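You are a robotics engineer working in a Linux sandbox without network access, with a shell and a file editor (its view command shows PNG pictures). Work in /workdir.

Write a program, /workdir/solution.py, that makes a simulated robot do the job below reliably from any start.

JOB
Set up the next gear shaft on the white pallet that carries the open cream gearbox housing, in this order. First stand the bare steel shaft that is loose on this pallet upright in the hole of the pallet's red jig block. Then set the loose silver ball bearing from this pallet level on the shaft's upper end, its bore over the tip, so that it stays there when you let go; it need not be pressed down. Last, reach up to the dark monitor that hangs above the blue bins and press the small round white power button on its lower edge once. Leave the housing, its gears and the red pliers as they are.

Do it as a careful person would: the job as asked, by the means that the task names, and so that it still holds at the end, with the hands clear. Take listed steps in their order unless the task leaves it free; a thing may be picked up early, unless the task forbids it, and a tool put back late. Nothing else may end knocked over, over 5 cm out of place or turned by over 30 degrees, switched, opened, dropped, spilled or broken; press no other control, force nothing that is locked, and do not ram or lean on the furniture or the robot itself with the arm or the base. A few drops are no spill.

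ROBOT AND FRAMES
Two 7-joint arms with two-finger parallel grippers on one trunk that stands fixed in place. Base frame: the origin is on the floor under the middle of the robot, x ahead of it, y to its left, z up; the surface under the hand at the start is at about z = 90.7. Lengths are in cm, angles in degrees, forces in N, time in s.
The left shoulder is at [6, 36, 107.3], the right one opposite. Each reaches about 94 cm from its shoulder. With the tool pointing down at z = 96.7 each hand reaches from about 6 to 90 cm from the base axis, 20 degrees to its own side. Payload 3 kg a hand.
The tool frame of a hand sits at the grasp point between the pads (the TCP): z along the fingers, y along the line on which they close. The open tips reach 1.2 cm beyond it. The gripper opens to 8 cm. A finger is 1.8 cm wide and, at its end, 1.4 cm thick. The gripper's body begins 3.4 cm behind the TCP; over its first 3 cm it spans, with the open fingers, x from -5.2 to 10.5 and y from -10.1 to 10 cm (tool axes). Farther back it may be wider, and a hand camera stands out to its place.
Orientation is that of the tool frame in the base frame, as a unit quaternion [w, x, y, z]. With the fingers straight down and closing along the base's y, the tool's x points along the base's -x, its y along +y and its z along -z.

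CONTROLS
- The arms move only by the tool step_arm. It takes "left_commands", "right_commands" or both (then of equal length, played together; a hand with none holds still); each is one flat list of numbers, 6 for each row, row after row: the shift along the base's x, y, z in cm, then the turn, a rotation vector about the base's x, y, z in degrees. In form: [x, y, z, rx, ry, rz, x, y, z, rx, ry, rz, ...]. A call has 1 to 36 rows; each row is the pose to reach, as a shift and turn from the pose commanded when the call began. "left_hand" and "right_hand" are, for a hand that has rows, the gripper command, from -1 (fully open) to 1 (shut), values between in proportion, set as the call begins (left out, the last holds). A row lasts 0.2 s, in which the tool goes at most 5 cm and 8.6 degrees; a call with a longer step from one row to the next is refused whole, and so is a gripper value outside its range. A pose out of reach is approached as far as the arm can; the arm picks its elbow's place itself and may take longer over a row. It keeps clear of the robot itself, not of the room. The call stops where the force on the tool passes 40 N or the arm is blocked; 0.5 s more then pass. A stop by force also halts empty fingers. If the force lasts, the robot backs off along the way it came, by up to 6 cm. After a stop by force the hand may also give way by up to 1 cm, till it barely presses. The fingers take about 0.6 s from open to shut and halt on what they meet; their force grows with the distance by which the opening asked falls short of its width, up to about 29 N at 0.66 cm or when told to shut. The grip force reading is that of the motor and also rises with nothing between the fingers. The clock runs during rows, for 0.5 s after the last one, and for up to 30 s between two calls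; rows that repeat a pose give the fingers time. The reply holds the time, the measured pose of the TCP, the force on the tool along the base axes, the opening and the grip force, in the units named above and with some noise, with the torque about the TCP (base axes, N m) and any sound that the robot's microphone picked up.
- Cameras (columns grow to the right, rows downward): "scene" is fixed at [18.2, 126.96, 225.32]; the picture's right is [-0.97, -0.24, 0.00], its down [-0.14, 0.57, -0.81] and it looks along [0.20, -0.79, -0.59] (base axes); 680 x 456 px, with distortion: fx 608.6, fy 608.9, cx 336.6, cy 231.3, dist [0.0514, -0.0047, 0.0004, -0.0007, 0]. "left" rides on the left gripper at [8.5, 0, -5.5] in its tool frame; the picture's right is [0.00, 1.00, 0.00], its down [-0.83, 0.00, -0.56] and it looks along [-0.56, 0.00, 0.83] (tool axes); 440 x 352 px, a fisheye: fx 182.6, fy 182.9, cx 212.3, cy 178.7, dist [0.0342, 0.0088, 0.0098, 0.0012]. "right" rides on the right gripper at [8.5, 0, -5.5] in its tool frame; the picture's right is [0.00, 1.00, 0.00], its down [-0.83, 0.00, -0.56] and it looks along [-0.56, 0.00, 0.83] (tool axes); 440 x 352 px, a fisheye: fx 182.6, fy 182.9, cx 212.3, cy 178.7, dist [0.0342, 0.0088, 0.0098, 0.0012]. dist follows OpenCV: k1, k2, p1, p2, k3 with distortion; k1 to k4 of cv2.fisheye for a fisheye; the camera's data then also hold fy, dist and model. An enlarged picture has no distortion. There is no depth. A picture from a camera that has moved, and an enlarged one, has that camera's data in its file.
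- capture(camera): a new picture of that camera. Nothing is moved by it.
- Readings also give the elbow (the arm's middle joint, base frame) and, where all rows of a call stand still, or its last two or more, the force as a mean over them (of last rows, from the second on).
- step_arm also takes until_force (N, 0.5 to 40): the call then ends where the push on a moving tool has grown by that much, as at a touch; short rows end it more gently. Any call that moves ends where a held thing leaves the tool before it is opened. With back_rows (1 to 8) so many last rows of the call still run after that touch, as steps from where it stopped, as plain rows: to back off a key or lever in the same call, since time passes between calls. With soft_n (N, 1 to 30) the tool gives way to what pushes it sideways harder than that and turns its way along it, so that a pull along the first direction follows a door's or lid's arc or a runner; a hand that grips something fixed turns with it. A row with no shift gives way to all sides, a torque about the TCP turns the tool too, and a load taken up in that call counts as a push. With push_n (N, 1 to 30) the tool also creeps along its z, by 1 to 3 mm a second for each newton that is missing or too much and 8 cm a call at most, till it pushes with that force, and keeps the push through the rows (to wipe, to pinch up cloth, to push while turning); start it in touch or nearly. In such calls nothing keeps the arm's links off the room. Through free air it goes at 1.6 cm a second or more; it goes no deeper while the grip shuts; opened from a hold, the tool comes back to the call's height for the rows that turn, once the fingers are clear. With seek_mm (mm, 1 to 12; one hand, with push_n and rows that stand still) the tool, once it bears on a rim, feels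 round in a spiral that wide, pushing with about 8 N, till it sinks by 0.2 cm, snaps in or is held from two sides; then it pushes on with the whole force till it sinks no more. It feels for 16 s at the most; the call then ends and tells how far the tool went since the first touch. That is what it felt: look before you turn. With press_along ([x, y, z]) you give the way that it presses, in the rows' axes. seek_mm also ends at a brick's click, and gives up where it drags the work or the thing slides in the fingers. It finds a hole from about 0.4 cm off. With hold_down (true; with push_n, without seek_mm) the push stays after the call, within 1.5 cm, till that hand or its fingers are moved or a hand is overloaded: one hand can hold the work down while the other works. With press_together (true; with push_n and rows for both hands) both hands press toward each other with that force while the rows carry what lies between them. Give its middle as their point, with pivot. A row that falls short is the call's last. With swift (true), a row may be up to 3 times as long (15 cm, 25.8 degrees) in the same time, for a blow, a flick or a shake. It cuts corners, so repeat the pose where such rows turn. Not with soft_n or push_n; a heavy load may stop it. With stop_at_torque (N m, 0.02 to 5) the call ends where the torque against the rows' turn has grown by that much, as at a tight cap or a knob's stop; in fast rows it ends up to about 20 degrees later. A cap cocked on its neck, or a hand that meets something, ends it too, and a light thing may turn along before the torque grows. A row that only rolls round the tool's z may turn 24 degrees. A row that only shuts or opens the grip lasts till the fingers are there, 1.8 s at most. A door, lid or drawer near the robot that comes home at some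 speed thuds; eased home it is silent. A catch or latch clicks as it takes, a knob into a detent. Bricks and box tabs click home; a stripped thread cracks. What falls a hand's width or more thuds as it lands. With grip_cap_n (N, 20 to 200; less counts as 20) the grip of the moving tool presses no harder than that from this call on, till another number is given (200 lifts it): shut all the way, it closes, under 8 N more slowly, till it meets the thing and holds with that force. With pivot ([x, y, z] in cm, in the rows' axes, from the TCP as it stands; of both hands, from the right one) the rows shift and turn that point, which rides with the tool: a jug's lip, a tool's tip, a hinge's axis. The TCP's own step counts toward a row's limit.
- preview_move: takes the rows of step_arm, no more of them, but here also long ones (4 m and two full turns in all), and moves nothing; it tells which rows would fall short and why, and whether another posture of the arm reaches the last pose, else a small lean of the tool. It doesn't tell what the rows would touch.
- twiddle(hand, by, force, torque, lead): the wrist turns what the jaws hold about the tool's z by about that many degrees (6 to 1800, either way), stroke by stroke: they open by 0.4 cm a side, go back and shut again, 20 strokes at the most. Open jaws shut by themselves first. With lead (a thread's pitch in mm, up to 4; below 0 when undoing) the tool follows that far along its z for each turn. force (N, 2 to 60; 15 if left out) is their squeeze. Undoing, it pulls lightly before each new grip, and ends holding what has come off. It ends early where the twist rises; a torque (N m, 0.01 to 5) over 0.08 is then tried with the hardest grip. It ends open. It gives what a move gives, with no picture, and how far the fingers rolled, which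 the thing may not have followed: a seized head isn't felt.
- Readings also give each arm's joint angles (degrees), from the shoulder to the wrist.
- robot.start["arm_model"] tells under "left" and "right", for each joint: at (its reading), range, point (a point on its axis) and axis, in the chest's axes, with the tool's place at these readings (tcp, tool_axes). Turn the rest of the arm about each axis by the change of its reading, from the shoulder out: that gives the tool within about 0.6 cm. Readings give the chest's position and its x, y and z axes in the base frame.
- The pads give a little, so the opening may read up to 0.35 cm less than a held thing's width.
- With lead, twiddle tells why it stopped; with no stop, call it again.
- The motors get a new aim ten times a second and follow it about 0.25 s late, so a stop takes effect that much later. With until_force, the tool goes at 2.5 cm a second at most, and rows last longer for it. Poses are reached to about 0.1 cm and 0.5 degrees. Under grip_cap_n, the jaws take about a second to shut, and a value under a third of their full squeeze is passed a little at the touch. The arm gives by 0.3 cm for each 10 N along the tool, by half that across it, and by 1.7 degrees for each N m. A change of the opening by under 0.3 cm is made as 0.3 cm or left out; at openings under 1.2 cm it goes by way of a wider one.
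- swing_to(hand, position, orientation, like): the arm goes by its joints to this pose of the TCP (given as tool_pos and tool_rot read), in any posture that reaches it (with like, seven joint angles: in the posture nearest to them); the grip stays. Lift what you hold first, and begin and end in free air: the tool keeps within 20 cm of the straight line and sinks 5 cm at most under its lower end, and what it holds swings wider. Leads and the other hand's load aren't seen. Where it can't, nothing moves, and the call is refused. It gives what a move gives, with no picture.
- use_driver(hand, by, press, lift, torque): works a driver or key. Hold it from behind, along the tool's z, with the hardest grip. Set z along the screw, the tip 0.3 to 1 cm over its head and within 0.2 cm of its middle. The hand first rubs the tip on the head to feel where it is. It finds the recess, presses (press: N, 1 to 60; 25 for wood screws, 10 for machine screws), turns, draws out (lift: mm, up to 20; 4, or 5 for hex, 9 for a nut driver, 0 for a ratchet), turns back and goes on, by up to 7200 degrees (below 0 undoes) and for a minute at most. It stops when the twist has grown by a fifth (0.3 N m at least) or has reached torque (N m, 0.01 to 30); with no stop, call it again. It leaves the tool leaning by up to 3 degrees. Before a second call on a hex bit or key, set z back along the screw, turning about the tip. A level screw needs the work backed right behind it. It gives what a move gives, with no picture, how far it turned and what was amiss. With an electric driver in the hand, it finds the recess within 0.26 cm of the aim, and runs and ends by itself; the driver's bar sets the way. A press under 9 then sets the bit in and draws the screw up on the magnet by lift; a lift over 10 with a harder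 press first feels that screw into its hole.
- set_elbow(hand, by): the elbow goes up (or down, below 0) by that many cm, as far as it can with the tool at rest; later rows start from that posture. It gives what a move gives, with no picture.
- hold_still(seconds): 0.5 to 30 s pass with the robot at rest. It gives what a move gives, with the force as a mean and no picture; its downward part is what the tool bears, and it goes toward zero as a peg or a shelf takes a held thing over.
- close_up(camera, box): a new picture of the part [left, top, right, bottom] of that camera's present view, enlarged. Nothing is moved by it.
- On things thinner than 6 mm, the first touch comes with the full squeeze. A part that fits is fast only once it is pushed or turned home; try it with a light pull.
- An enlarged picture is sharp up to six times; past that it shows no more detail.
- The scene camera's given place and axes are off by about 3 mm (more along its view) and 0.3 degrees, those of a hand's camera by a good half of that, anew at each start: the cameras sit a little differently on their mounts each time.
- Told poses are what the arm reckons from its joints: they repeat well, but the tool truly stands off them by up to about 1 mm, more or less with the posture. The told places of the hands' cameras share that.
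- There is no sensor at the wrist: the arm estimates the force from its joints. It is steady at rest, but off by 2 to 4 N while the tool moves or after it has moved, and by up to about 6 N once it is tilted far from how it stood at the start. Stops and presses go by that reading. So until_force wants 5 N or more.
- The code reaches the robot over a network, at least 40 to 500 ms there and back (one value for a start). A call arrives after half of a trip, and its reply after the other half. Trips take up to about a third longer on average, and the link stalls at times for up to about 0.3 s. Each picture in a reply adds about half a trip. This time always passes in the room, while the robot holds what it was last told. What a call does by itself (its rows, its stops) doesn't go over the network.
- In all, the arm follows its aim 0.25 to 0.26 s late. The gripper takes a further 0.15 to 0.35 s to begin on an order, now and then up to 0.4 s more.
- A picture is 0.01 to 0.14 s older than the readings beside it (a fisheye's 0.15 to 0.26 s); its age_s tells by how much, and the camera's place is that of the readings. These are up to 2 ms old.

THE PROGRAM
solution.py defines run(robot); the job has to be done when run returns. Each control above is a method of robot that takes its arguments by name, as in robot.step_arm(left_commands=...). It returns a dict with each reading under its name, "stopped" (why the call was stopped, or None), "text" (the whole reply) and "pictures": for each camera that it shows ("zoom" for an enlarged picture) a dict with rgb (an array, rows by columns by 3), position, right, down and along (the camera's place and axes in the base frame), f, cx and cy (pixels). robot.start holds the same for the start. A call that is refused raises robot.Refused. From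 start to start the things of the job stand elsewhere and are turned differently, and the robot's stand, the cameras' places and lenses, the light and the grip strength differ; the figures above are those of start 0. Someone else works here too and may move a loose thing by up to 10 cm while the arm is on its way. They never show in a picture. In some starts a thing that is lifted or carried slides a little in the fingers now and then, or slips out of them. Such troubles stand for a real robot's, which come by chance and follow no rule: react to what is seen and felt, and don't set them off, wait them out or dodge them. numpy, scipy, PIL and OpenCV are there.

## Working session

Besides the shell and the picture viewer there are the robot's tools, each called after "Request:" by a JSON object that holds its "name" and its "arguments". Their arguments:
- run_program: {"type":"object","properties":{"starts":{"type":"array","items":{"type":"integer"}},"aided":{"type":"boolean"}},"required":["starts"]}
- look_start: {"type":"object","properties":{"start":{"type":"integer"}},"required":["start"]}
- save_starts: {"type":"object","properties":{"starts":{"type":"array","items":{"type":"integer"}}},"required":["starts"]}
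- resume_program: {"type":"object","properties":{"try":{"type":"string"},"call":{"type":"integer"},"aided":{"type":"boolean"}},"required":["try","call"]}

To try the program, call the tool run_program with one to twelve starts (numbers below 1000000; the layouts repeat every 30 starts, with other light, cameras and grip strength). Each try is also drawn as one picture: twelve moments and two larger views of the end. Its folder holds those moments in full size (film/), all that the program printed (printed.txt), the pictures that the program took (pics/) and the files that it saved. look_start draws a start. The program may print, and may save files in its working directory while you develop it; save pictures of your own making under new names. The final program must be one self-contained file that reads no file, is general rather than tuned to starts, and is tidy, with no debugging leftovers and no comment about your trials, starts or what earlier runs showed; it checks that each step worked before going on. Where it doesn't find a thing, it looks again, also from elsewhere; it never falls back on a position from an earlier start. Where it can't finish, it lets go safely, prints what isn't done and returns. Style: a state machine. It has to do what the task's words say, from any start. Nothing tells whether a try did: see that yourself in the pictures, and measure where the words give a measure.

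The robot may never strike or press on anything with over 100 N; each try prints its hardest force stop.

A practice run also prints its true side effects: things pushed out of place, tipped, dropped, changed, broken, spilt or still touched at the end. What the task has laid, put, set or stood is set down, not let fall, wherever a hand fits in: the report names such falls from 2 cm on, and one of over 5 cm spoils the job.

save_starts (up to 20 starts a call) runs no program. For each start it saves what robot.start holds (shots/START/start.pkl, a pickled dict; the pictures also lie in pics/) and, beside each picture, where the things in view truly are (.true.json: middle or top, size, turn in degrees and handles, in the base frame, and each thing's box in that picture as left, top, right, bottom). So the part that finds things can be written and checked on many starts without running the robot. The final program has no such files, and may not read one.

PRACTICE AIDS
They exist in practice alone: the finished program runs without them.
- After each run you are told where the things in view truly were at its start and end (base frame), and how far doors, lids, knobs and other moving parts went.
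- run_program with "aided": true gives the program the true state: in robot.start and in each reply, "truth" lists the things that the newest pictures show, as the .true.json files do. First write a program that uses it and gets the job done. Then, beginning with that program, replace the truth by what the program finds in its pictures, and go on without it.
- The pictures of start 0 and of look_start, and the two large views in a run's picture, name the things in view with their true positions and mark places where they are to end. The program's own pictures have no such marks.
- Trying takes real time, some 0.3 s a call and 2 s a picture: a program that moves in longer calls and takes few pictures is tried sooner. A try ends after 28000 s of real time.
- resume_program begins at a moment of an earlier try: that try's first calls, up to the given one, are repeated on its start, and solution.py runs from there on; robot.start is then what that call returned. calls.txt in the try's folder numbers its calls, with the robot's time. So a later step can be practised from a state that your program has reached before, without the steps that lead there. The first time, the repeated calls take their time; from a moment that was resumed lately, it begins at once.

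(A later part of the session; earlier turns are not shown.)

View /workdir/view/a.png

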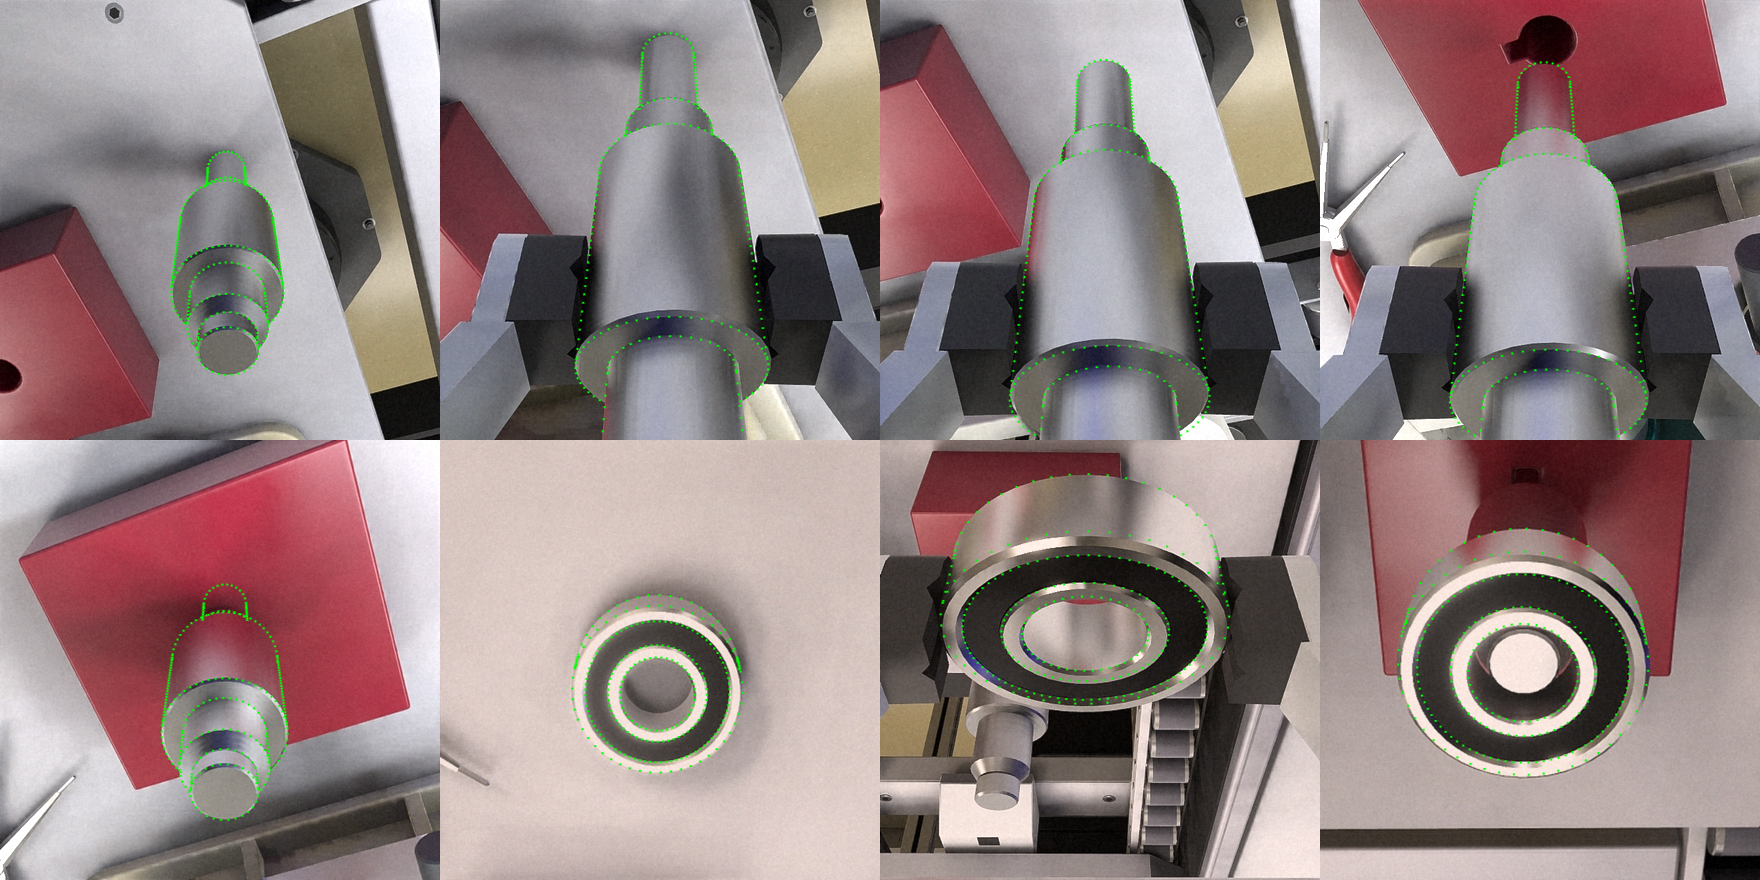

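```bash
cd /workdir && ls && ls runs && cat src/a_head.py
```

```text
dev.py
explore_head.py
mont.py
pics
runs
short.py
shots
solution.py
src
start0
t1.py
tools.py
view
003_start0
004_start0
005_start0
006_start1
006_start10
006_start11
006_start12
006_start2
006_start3
006_start4
006_start5
006_start6
006_start7
006_start8
006_start9
007_start0
"""Stand the steel shaft in the red jig, set the bearing on its tip, press the monitor's power button.

Things are found by fitting edge models of the parts to enlarged hand-camera pictures.
Lengths are in cm, angles in degrees and forces in N; places are in the robot's base frame.
"""
from collections import namedtuple

import cv2
import numpy as np
from scipy import ndimage
from scipy.spatial.transform import Rotation

UP = np.array([0.0, 0.0, 1.0])
WORK_HEIGHT = 92.0  # nominal height of a pallet's top; the true one is measured

SHAFT_LENGTH = 10.8
SHAFT_PROFILE = [(0.69, 0.0), (0.69, 2.85), (0.965, 3.08), (0.965, 4.47), (1.445, 4.47), (1.445, 8.47),
                 (0.965, 8.47), (0.965, 9.89), (0.69, 10.22), (0.69, SHAFT_LENGTH)]  # radius, height
SHAFT_WIDTH = 2.89
SHAFT_GRIP = 7.6  # height on the shaft at which the pads take its thick middle
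SHAFT_SEAT = 9.89  # height on the shaft at which the bearing comes to rest

BEARING_WIDTH = 4.7
BEARING_HEIGHT = 1.4
SEAL_RADII = (1.36, 1.98)

JIG_SIZE = (9.3, 8.2, 3.7)
HOLE_RADIUS = 0.84
HOLE_DEPTH = 2.9

HOUSING_HEIGHT = 7.8
BUTTON_RADIUS = 0.55


# ---------------------------------------------------------------- geometry

Pose = namedtuple("Pose", "origin axes")  # the columns of axes are the thing's own x, y and z


def unit(v):
    return v / np.linalg.norm(v, axis=-1, keepdims=True)


def turn(axis, angle):
    return Rotation.from_euler(axis, angle, degrees=True).as_matrix()


def heading(yaw):
    return turn("z", yaw)[:, 0]


def bearing_of(v):
    """The compass angle of a vector, seen from above."""
    return float(np.degrees(np.arctan2(v[1], v[0])))


def angle_between(a, b):
    return float(np.degrees(np.arccos(np.clip(unit(a) @ unit(b), -1, 1))))


def flat_distance(a, b):
    return float(np.linalg.norm((a - b)[:2]))


def upright(origin, yaw=0.0):
    return Pose(np.array(origin, float), turn("z", yaw))


def to_world(pose, points):
    return np.asarray(points, float) @ pose.axes.T + pose.origin


def to_local(pose, points):
    return (np.asarray(points, float) - pose.origin) @ pose.axes


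def along(pose, height):
    """The point at this height on a thing's own axis."""
    return pose.origin + height * pose.axes[:, 2]


def lean(pose):
    return angle_between(pose.axes[:, 2], UP)


def compose(outer, inner):
    return Pose(to_world(outer, inner.origin), outer.axes @ inner.axes)


def relative(outer, pose):
    return Pose(to_local(outer, pose.origin), outer.axes.T @ pose.axes)
```

```bash
cd /workdir && cat src/b_models.py src/c_vision.py
```

```text
# ---------------------------------------------------------------- edge models
# A model gives, for an eye placed in the thing's own frame, rows of [point, direction] on its visible edges.

EDGE_SPACING = 0.15


def segment(start, end, spacing=EDGE_SPACING):
    start, end = np.array(start, float), np.array(end, float)
    count = max(1, int(np.linalg.norm(end - start) / spacing))
    points = start + np.outer((np.arange(count) + 0.5) / count, end - start)
    return np.hstack([points, np.tile(unit(end - start), (count, 1))])


def polygon(corners, height, spacing=EDGE_SPACING):
    corners = [(x, y, height) for x, y in corners]
    return np.vstack([segment(a, b, spacing) for a, b in zip(corners, corners[1:] + corners[:1])])


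def circle(radius, height, spacing=EDGE_SPACING):
    angles = np.linspace(0, 2 * np.pi, int(2 * np.pi * radius / spacing), endpoint=False)
    cos, sin, zero = np.cos(angles), np.sin(angles), np.zeros_like(angles)
    return np.column_stack([radius * cos, radius * sin, zero + height, -sin, cos, zero])


def flanks(radius, low, high, eye):
    """The two outlines of a cylinder."""
    spread = np.arccos(min(1.0, radius / max(np.hypot(eye[0], eye[1]), 1e-6)))
    angles = np.arctan2(eye[1], eye[0]) + np.array([-spread, spread])
    feet = radius * np.column_stack([np.cos(angles), np.sin(angles)])
    return np.vstack([segment([*foot, low], [*foot, high]) for foot in feet])


def unhidden(edges, eye, solid):
    """The edges whose line of sight does not pass through the solid."""
    steps = np.geomspace(0.1, 12.0, 36)[:, None, None]
    probes = edges[:, :3] + steps * unit(eye - edges[:, :3])
    return edges[~solid(np.hypot(probes[..., 0], probes[..., 1]), probes[..., 2]).any(axis=0)]


SHAFT_RIMS = np.vstack([circle(radius, height) for radius, height in SHAFT_PROFILE])
BEARING_RIMS = np.vstack([circle(radius, BEARING_HEIGHT) for radius in (1.03, *SEAL_RADII)]
                         + [circle(BEARING_WIDTH / 2, height, 0.3) for height in (0.1, BEARING_HEIGHT - 0.12)])


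def shaft_radius(height):
    radii, heights = zip(*SHAFT_PROFILE)
    return np.interp(height, heights, radii, left=0, right=0)


def shaft_edges(eye):
    """The shaft; its origin is the middle of its foot."""
    sides = [flanks(radius, low, high, eye)
             for (radius, low), (next_radius, high) in zip(SHAFT_PROFILE, SHAFT_PROFILE[1:]) if radius == next_radius]
    return unhidden(np.vstack([SHAFT_RIMS, *sides]), eye, lambda radius, height: radius < shaft_radius(height) - 0.02)


def bearing_edges(eye):
    """The bearing; its origin is the middle of its lower face."""
    edges = np.vstack([BEARING_RIMS, flanks(BEARING_WIDTH / 2, 0.1, BEARING_HEIGHT - 0.12, eye)])
    return unhidden(edges, eye, lambda radius, height: (radius < BEARING_WIDTH / 2 - 0.03) & (radius > 1.06)
                    & (height > 0.1) & (height < BEARING_HEIGHT - 0.13))


JIG_EDGES = np.vstack([
    polygon([(sx * JIG_SIZE[0] / 2, sy * JIG_SIZE[1] / 2) for sx, sy in ((1, 1), (-1, 1), (-1, -1), (1, -1))], -0.03, 0.3),
    circle(HOLE_RADIUS, -0.03, 0.08)])


def jig_edges(eye):
    """The jig's top; its origin is the middle of the hole's mouth."""
    return JIG_EDGES


HOUSING_EDGES = np.vstack([
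    polygon([(4.3, -10.5), (5.3, -8.5), (6.7, -8.5), (6.7, 4.8), (5.3, 4.8), (5.3, 9.3), (4.6, 10.5), (3.4, 11.05),
             (-3.4, 11.05), (-4.6, 10.5), (-5.3, 9.3), (-5.3, 4.8), (-6.7, 4.8), (-6.7, -8.5), (-5.3, -8.5),
             (-4.3, -10.5), (-3.2, -11.05), (3.2, -11.05)], 0, 0.5),
    polygon([(3, -8.4), (3, 8.3), (-3, 8.3), (-3, -8.4)], 0, 0.5),
    *[segment([side * 6.7, y + offset, 0], [side * 9.1, y + offset, 0], 0.3)
      for side, y in ((1, -5.3), (-1, 1.3)) for offset in (-0.7, 0.7)]])


def housing_edges(eye):
    """The housing's rim and the two shaft ends that stick out of it; its origin is the middle of the rim."""
    return HOUSING_EDGES


# ---------------------------------------------------------------- pictures and model fitting

class View:
    """An enlarged hand-camera picture. The mount is the camera's shift and turn off its told pose."""

    def __init__(self, picture, mount):
        self.rgb = np.asarray(picture["rgb"], np.float32)
        self.smooth = cv2.GaussianBlur(self.rgb, (0, 0), 0.8)
        self.focal = float(picture["f"])
        self.centre = np.array([picture["cx"], picture["cy"]], float)
        self.told = camera_pose(picture)
        self.remount(mount)
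        self._grain = None

    def remount(self, mount):
        self.camera = compose(self.told, Pose(mount[:3], Rotation.from_rotvec(mount[3:]).as_matrix()))

    def project(self, points):
        local = to_local(self.camera, points)
        return self.centre + self.focal * local[..., :2] / np.maximum(local[..., 2:], 1e-3)

    def ray(self, pixel):
        return unit(self.camera.axes @ np.append((np.asarray(pixel) - self.centre) / self.focal, 1))

    def shows(self, pixels, border=2):
        return ((pixels >= border) & (pixels < np.array(self.rgb.shape[1::-1]) - border)).all(axis=-1)

    def pixels_per_cm(self, point):
        return self.focal / max(to_local(self.camera, point)[2], 1.0)

    def plan(self, centre, reach, step):
        """The level plane round the centre as seen from above; rows run along x, columns along y."""
        places = centre + square_grid(reach, step)
        return sample(self.smooth, self.project(places), cv2.BORDER_CONSTANT), places

    def edges(self, model, pose):
        """The model's edge points that are in the picture, their pixels and the edges' normals there."""
        edges = model(to_local(pose, self.camera.origin))
        points = to_world(pose, edges[:, :3])
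        pixels = self.project(points)
        tangents = self.project(points + 0.01 * edges[:, 3:] @ pose.axes.T) - pixels
        normals = unit(np.column_stack([-tangents[:, 1], tangents[:, 0]]) + 1e-9)
        seen = self.shows(pixels)
        return points[seen], pixels[seen], normals[seen]

    def grain(self):
        """For each pixel the doubled angle of its edge, as a vector whose length saturates with the contrast."""
        if self._grain is None:
            gx, gy = (cv2.Sobel(self.smooth, cv2.CV_32F, *order, scale=1 / 8) for order in ((1, 0), (0, 1)))
            tensor = np.dstack([(gx * gx - gy * gy).mean(2), (2 * gx * gy).mean(2), (gx * gx + gy * gy).mean(2)])
            tensor = cv2.GaussianBlur(tensor, (0, 0), 0.8)
            self._grain = tensor[..., :2] / (tensor[..., 2:] + 3 * np.percentile(tensor[..., 2], 30) + 2.0)
        return self._grain

    def edge_strength(self, pixels, normals, offsets):
        """From 0 to 1, how clearly an edge crosses each normal at each of the evenly spaced offsets."""
        tangents = np.column_stack([normals[:, 1], -normals[:, 0]])
        lines = pixels[:, None] + offsets[:, None] * normals[:, None]
        colours = np.mean([sample(self.smooth, lines + side * tangents[:, None]) for side in (-3, -1.5, 0, 1.5, 3)], 0)
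        spacing = offsets[1] - offsets[0]
        slope = np.sqrt((np.gradient(colours, spacing, axis=1) ** 2).mean(2))
        crest = np.maximum(slope - ndimage.gaussian_filter1d(slope, 2.0 / spacing, axis=1), 0)
        peaks = crest / (ndimage.maximum_filter1d(crest, int(3 / spacing) | 1, axis=1) + 1e-6)
        return peaks ** 2 * crest ** 2 / (crest ** 2 + 0.5)


def camera_pose(picture):
    return Pose(np.array(picture["position"], float), np.column_stack([picture[k] for k in ("right", "down", "along")]))


def square_grid(reach, step):
    ticks = np.arange(-round(reach / step), round(reach / step) + 1) * step
    return np.stack(np.meshgrid(ticks, ticks, [0.0], indexing="ij"), axis=-1)[:, :, 0]


def sample(image, pixels, border=cv2.BORDER_REPLICATE):
    return cv2.remap(image, pixels.astype(np.float32), None, cv2.INTER_LINEAR, borderMode=border)


def scan(views, model, centre, reach, orientations=(np.eye(3),), step=0.2, count=4):
    """The poses on a level square at which the model's edges agree best with the pictures, best first."""
    half = min(reach, 2.5)
    shifts = square_grid(half, step).reshape(-1, 3)
    found = []
    for tile in centre + square_grid(reach - half, 2 * half).reshape(-1, 3):
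        for axes in orientations:
            score = np.zeros(len(shifts))
            for view in views:
                points, _, normals = view.edges(model, Pose(tile, axes))
                if len(points) < 20:
                    continue
                pick = slice(None, None, 1 + len(points) // 130)
                nx, ny = normals[pick].T
                grain = sample(view.grain(), view.project(shifts[:, None] + points[pick]), cv2.BORDER_CONSTANT)
                score += (grain[..., 0] * (nx * nx - ny * ny) + grain[..., 1] * 2 * nx * ny).mean(1)
            found.append((score.max() / len(views), Pose(tile + shifts[score.argmax()], axes)))
    found.sort(key=lambda entry: -entry[0])
    return [pose for _, pose in found[:count]]


Fit = namedtuple("Fit", "pose support mount")
Freedom = namedtuple("Freedom", "shift rise tilt spin")  # how far a fit may take a pose from its guess

ON_PALLET = Freedom(1.0, 0.1, 0.3, 3.0)
STANDING = Freedom(1.0, 0.3, 3.0, 3.0)
FREE = Freedom(1.0, 1.0, 15.0, 15.0)
MOUNT_FREEDOM = np.array([0.25] * 3 + [np.radians(0.25)] * 3)


def fit(views, model, guess, freedom, slack=0.3, mount=None):
    """Pulls the model's edges onto those of the pictures, from up to about the slack away.

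    With a mount given, the camera's mount is fitted too. The support is the share of the model that lies on edges.
    """
    spread = np.array([freedom.shift] * 2 + [freedom.rise] + list(np.radians([freedom.tilt] * 2 + [freedom.spin])))
    stiffness = np.concatenate([spread, MOUNT_FREEDOM if mount is not None else np.full(6, 1e-6)]) ** -2.0
    pose, drift = guess, np.concatenate([np.zeros(6), np.zeros(6) if mount is None else mount])
    for share in (1.0, 0.6, 0.35, 0.2, 0.1, 0.0, 0.0):
        terms = [edge_terms(view, model, pose, share * slack) for view in views]
        terms = [term for term in terms if term]
        if not terms:
            return Fit(guess, 0.0, mount)
        change = np.zeros(12)
        for _ in range(5):
            matrix, pull = np.diag(stiffness), -stiffness * drift
            for jacobian, offsets, strength, width in terms:
                near = strength * np.exp(-0.5 * ((offsets - (jacobian @ change)[:, None]) / width) ** 2)
                mass = near.sum(1) * (offsets[1] - offsets[0])
                target = near @ offsets / (near.sum(1) + 1e-9)
                weight = mass / (mass + 0.15) / (2.0 * width) ** 2
                matrix = matrix + jacobian.T @ (jacobian * weight[:, None])
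                pull = pull + jacobian.T @ (weight * target)
            change = np.linalg.solve(matrix, pull)
        drift += change
        pose = Pose(pose.origin + change[:3], Rotation.from_rotvec(change[3:6]).as_matrix() @ pose.axes)
        if mount is not None:
            mount = drift[6:].copy()
            for view in views:
                view.remount(mount)
    return Fit(pose, float(np.mean([support(view, model, pose) for view in views])), mount)


def edge_terms(view, model, pose, slack):
    """How each edge point moves along its normal with the pose and the mount, and the edges that lie near it."""
    points, pixels, normals = view.edges(model, pose)
    if len(points) < 10:
        return None
    width = max(1.2, slack * view.pixels_per_cm(points.mean(0)))
    offsets = np.arange(-2.5 * width - 3, 2.5 * width + 3.01, 0.5 if width < 4 else 1.0)
    local = to_local(view.camera, points)
    gain = np.column_stack([normals, -(normals * local[:, :2]).sum(1) / local[:, 2]]) * view.focal / local[:, 2:]
    world_gain = gain @ view.camera.axes.T
    jacobian = np.hstack([world_gain, np.cross(points - pose.origin, world_gain), -gain, np.cross(gain, local)])
    return jacobian, offsets, view.edge_strength(pixels, normals, offsets), width


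def support(view, model, pose):
    points, pixels, normals = view.edges(model, pose)
    if len(points) < 10:
        return 0.0
    tolerance = max(0.7, 0.04 * view.pixels_per_cm(points.mean(0)))
    offsets = np.arange(-8, 8.01, 0.5)
    return float(view.edge_strength(pixels, normals, offsets)[:, np.abs(offsets) <= tolerance].max(1).mean())


def best_fit(views, model, guesses, freedom, slack=0.3):
    return max((fit(views, model, guess, freedom, slack) for guess in guesses), key=lambda found: found.support)
```

```bash
cd /workdir && cat dev.py t1.py explore_head.py tools.py mont.py; cat solution.py
```

```text
import glob, time, sys, json, re, os
exec(''.join(open(f).read() for f in sorted(glob.glob('/workdir/src/[a-y]_*.py'))))
from tools import load
from mont import mont
Z6=np.zeros(6)
def V(f,mount=Z6): return View(load(f),mount)
def draw(view, *mp, scale=1):
    im=np.clip(view.rgb,0,255).astype(np.uint8)[:,:,::-1].copy()
    if scale!=1: im=cv2.resize(im,None,fx=scale,fy=scale,interpolation=cv2.INTER_CUBIC)
    for model,pose in zip(mp[::2],mp[1::2]):
        for u,v in view.edges(model,pose)[1]:
            cv2.circle(im,(int(round(((u+.5)*scale-.5)*16)),int(round(((v+.5)*scale-.5)*16))),int(8*scale),(0,255,0),-1,cv2.LINE_AA,4)
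    return im
np.set_printoptions(precision=3,suppress=True,linewidth=160)
from dev import *
R='runs/005_start0/pics/%03d_zoom'
out=[]
for n,model,o,fr in [(4,shaft_edges,[52.9,-10.8,92],STANDING),(9,shaft_edges,[52.9,-10.8,92],FREE),(11,shaft_edges,[52.8,-10.8,98],FREE),(13,shaft_edges,[49.5,-.2,98],FREE),(22,shaft_edges,[49.5,-.2,92.8],STANDING),(26,bearing_edges,[52.5,12.6,92],STANDING),(33,bearing_edges,[52.6,12.7,104.6],FREE),(45,bearing_edges,[49.5,-.2,102.7],FREE)]:
    v=V(R%n); t=time.time()
    g=scan([v],model,np.array(o,float),1.0,step=0.1)
    f=best_fit([v],model,g,fr,0.2)
    print(n,g[0].origin-o,f.pose.origin-o,f.pose.axes[:,2],'%.2f'%f.support,'%.2fs'%(time.time()-t))
    out.append(draw(v,model,f.pose))
mont(out,'view/a.png',4)
import numpy as np, json
from scipy.spatial.transform import Rotation as Rot

def quat_R(q): return Rot.from_quat([q[1],q[2],q[3],q[0]]).as_matrix()
DOWN = np.diag([-1.,1,-1])
def Rz(a): return Rot.from_euler('z', a, degrees=True).as_matrix()
def Ry(a): return Rot.from_euler('y', a, degrees=True).as_matrix()
def Rx(a): return Rot.from_euler('x', a, degrees=True).as_matrix()
def ori(yaw, pitch=0): return Rz(yaw)@Ry(-pitch)@DOWN

class X:
    def __init__(s, robot):
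        s.robot = robot; s.cur = dict(robot.start)
        s.T = {t['name']: t for t in robot.start.get('truth', [])}
        s.lens = dict(f=182.6, cx=212.3, cy=178.7)
    def pose(s, hand): return np.array(s.cur[hand+'_tool_pos']), quat_R(s.cur[hand+'_tool_rot'])
    def move(s, hand, p=None, R=None, step=4, hold=0, grip=None, tag='', **kw):
        p0, R0 = s.pose(hand)
        if R is None: R = R0
        if p is None: p = p0
        d = np.array(p)-p0; rv = Rot.from_matrix(R@R0.T).as_rotvec(degrees=True)
        n = int(max(1, np.ceil(np.linalg.norm(d)/step), np.ceil(np.linalg.norm(rv)/7)))
        n = min(n, 36-hold)
        rows = []
        for i in list(range(1, n+1))+[n]*hold: rows += list(d*i/n)+list(rv*i/n)
        if grip is not None: kw[hand+'_hand'] = grip
        r = s.robot.step_arm(**{hand+'_commands': [float(x) for x in rows]}, **kw)
        s.note(r, hand, tag)
        return r
    def note(s, r, hand, tag=''):
        s.cur.update(r)
        for t in r.get('truth', []): s.T[t['name']] = t
        print(tag, r['clock'], hand, r[hand+'_tool_pos'], r[hand+'_tool_rot'], 'F', r[hand+'_contact_force'], 'M', r[hand+'_moment'], 'open', r[hand+'_opening'], r[hand+'_gripper_force'], r[hand+'_joint angles'], r['stopped'], [l for l in r['text'].split('\n') if not l.startswith(('left_', 'right_', 'chest', 'clock', 'left joints', 'right joints'))])
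    def zoom(s, hand, P, half):
        p, R = s.pose(hand)
        c = p+R@[8.5,0,-5.5]; v = R.T@(np.array(P)-c)
        x, y, z = v@[0,1,0], v@[-0.8266,0,-0.5629], v@[-0.5629,0,0.8266]
        th = np.arctan2(np.hypot(x, y), z); f = s.lens['f']; th = th*(1+0.0342*th**2)
        u = s.lens['cx']+f*th*x/np.hypot(x, y); w = s.lens['cy']+f*th*y/np.hypot(x, y)
        z = s.robot.close_up(camera=hand, box=[int(u-half), int(w-half), int(u+half), int(w+half)])
        for t in z.get('truth', []): s.T[t['name']] = t
        s.show()
        return z
    def show(s):
        print('   TRUTH', [(n, s.T[n].get('centre', s.T[n].get('top')), s.T[n].get('tilt'), s.T[n].get('yaw')) for n in ('steel shaft', "near jig's hole", 'ball bearing') if n in s.T])
import cv2, json, numpy as np
def load(path):
    path=path[:-4] if path.endswith('.png') else path
    d=json.load(open(path+'.json'))
    for k in ('position','right','down','along','dist'):
        if k in d: d[k]=np.array(d[k],float)
    d['rgb']=cv2.imread(path+'.png')[:,:,::-1].copy()
    return d
def project(pic,P):
    v=np.asarray(P,float)-pic['position']
    x,y,z=v@pic['right'],v@pic['down'],v@pic['along']
    f=pic['f']; fy=pic.get('fy',f)
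    if pic.get('model')=='fisheye':
        r=np.hypot(x,y)+1e-12; th=np.arctan2(r,z); k=pic['dist']; t2=th*th
        d=th*(1+t2*(k[0]+t2*(k[1]+t2*(k[2]+t2*k[3]))))
        return np.stack([pic['cx']+f*d*x/r,pic['cy']+fy*d*y/r],-1)
    x=x/z;y=y/z
    if pic.get('model')=='radial':
        k=pic['dist']; r2=x*x+y*y; g=1+k[0]*r2+k[1]*r2*r2+k[4]*r2**3
        x,y=x*g+2*k[2]*x*y+k[3]*(r2+2*x*x), y*g+k[2]*(r2+2*y*y)+2*k[3]*x*y
    return np.stack([pic['cx']+f*x,pic['cy']+fy*y],-1)
def warp(pic,o,ex,ey,nx,ny):
    g=np.asarray(o,float)+np.arange(nx)[None,:,None]*np.asarray(ex)+np.arange(ny)[:,None,None]*np.asarray(ey)
    uv=project(pic,g).astype(np.float32)
    return cv2.remap(pic['rgb'],uv[...,0],uv[...,1],cv2.INTER_CUBIC)
import sys, cv2, numpy as np, os
def mont(files, out, cols=4, w=440, h=440):
    ims=[]
    for f in files:
        im=cv2.imread(f) if isinstance(f,str) else f
        s=min(w/im.shape[1],h/im.shape[0])
        im=cv2.resize(im,None,fx=s,fy=s,interpolation=cv2.INTER_AREA if s<1 else cv2.INTER_CUBIC)
        c=np.zeros((h,w,3),np.uint8); c[:im.shape[0],:im.shape[1]]=im[:h,:w]
        if isinstance(f,str): cv2.putText(c,os.path.basename(f)[:-4],(3,14),0,0.5,(0,255,255),1)
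        ims.append(c)
    while len(ims)%cols: ims.append(np.zeros((h,w,3),np.uint8))
    cv2.imwrite(out,np.vstack([np.hstack(ims[i:i+cols]) for i in range(0,len(ims),cols)]))
if __name__=='__main__':
    mont(sys.argv[4:],sys.argv[1],int(sys.argv[2]),int(sys.argv[3]),int(sys.argv[3]))
import numpy as np, json
from scipy.spatial.transform import Rotation as Rot

def quat_R(q): return Rot.from_quat([q[1],q[2],q[3],q[0]]).as_matrix()
DOWN = np.diag([-1.,1,-1])
def Rz(a): return Rot.from_euler('z', a, degrees=True).as_matrix()
def Ry(a): return Rot.from_euler('y', a, degrees=True).as_matrix()
def Rx(a): return Rot.from_euler('x', a, degrees=True).as_matrix()
def ori(yaw, pitch=0): return Rz(yaw)@Ry(-pitch)@DOWN

class X:
    def __init__(s, robot):
        s.robot = robot; s.cur = dict(robot.start)
        s.T = {t['name']: t for t in robot.start.get('truth', [])}
        s.lens = dict(f=182.6, cx=212.3, cy=178.7)
    def pose(s, hand): return np.array(s.cur[hand+'_tool_pos']), quat_R(s.cur[hand+'_tool_rot'])
    def move(s, hand, p=None, R=None, step=4, hold=0, grip=None, tag='', **kw):
        p0, R0 = s.pose(hand)
        if R is None: R = R0
        if p is None: p = p0
        d = np.array(p)-p0; rv = Rot.from_matrix(R@R0.T).as_rotvec(degrees=True)
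        n = int(max(1, np.ceil(np.linalg.norm(d)/step), np.ceil(np.linalg.norm(rv)/7)))
        n = min(n, 36-hold)
        rows = []
        for i in list(range(1, n+1))+[n]*hold: rows += list(d*i/n)+list(rv*i/n)
        if grip is not None: kw[hand+'_hand'] = grip
        r = s.robot.step_arm(**{hand+'_commands': [float(x) for x in rows]}, **kw)
        s.note(r, hand, tag)
        return r
    def note(s, r, hand, tag=''):
        s.cur.update(r)
        for t in r.get('truth', []): s.T[t['name']] = t
        print(tag, r['clock'], hand, r[hand+'_tool_pos'], r[hand+'_tool_rot'], 'F', r[hand+'_contact_force'], 'M', r[hand+'_moment'], 'open', r[hand+'_opening'], r[hand+'_gripper_force'], r[hand+'_joint angles'], r['stopped'], [l for l in r['text'].split('\n') if not l.startswith(('left_', 'right_', 'chest', 'clock', 'left joints', 'right joints'))])
    def zoom(s, hand, P, half):
        p, R = s.pose(hand)
        c = p+R@[8.5,0,-5.5]; v = R.T@(np.array(P)-c)
        x, y, z = v@[0,1,0], v@[-0.8266,0,-0.5629], v@[-0.5629,0,0.8266]
        th = np.arctan2(np.hypot(x, y), z); f = s.lens['f']; th = th*(1+0.0342*th**2)
        u = s.lens['cx']+f*th*x/np.hypot(x, y); w = s.lens['cy']+f*th*y/np.hypot(x, y)
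        z = s.robot.close_up(camera=hand, box=[int(u-half), int(w-half), int(u+half), int(w+half)])
        for t in z.get('truth', []): s.T[t['name']] = t
        s.show()
        return z
    def show(s):
        print('   TRUTH', [(n, s.T[n].get('centre', s.T[n].get('top')), s.T[n].get('tilt'), s.T[n].get('yaw')) for n in ('steel shaft', "near jig's hole", 'ball bearing') if n in s.T])
import builtins, io
LOG = open('log.txt', 'w')
def print(*a):
    builtins.print(*a, file=LOG, flush=True)
def run(robot):
    x = X(robot); T = x.T
    x.move('right', [42, -2, 125], ori(0, -20), hold=1)
    x.zoom('right', [42, 4, 92], 100)
    x.zoom('right', [36, 1, 100], 65)
    x.move('right', [64, -2, 112], ori(0, -20), hold=1)
    x.zoom('right', [60, 4, 92], 70)
    x.move('right', [35, -22, 106], ori(90, 20), hold=1)
    x.zoom('right', [35, 1, 99], 70)
    x.move('right', [35, -26, 116], ori(90, 20), hold=1)
    for n, t in T.items(): print(t)
    x.move('left', [50, 15, 118], ori(0), hold=1)
    x.move('right', [50, -18, 130], ori(90, 50), hold=1)
    x.zoom('right', [48, 15, 128], 65)
    x.move('left', [50, 15, 118], ori(90), hold=1)
    x.zoom('right', [50, 15, 128], 65)
    x.move('left', [50, 15, 118], ori(-90), hold=3, grip=0)
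    x.move('right', [50, -8, 121], ori(90, 55), hold=1)
    x.zoom('right', [50, 15, 120], 35)
    x.move('left', [50, 15, 118], ori(0), hold=1)
    x.zoom('right', [47, 15, 121], 60)
```

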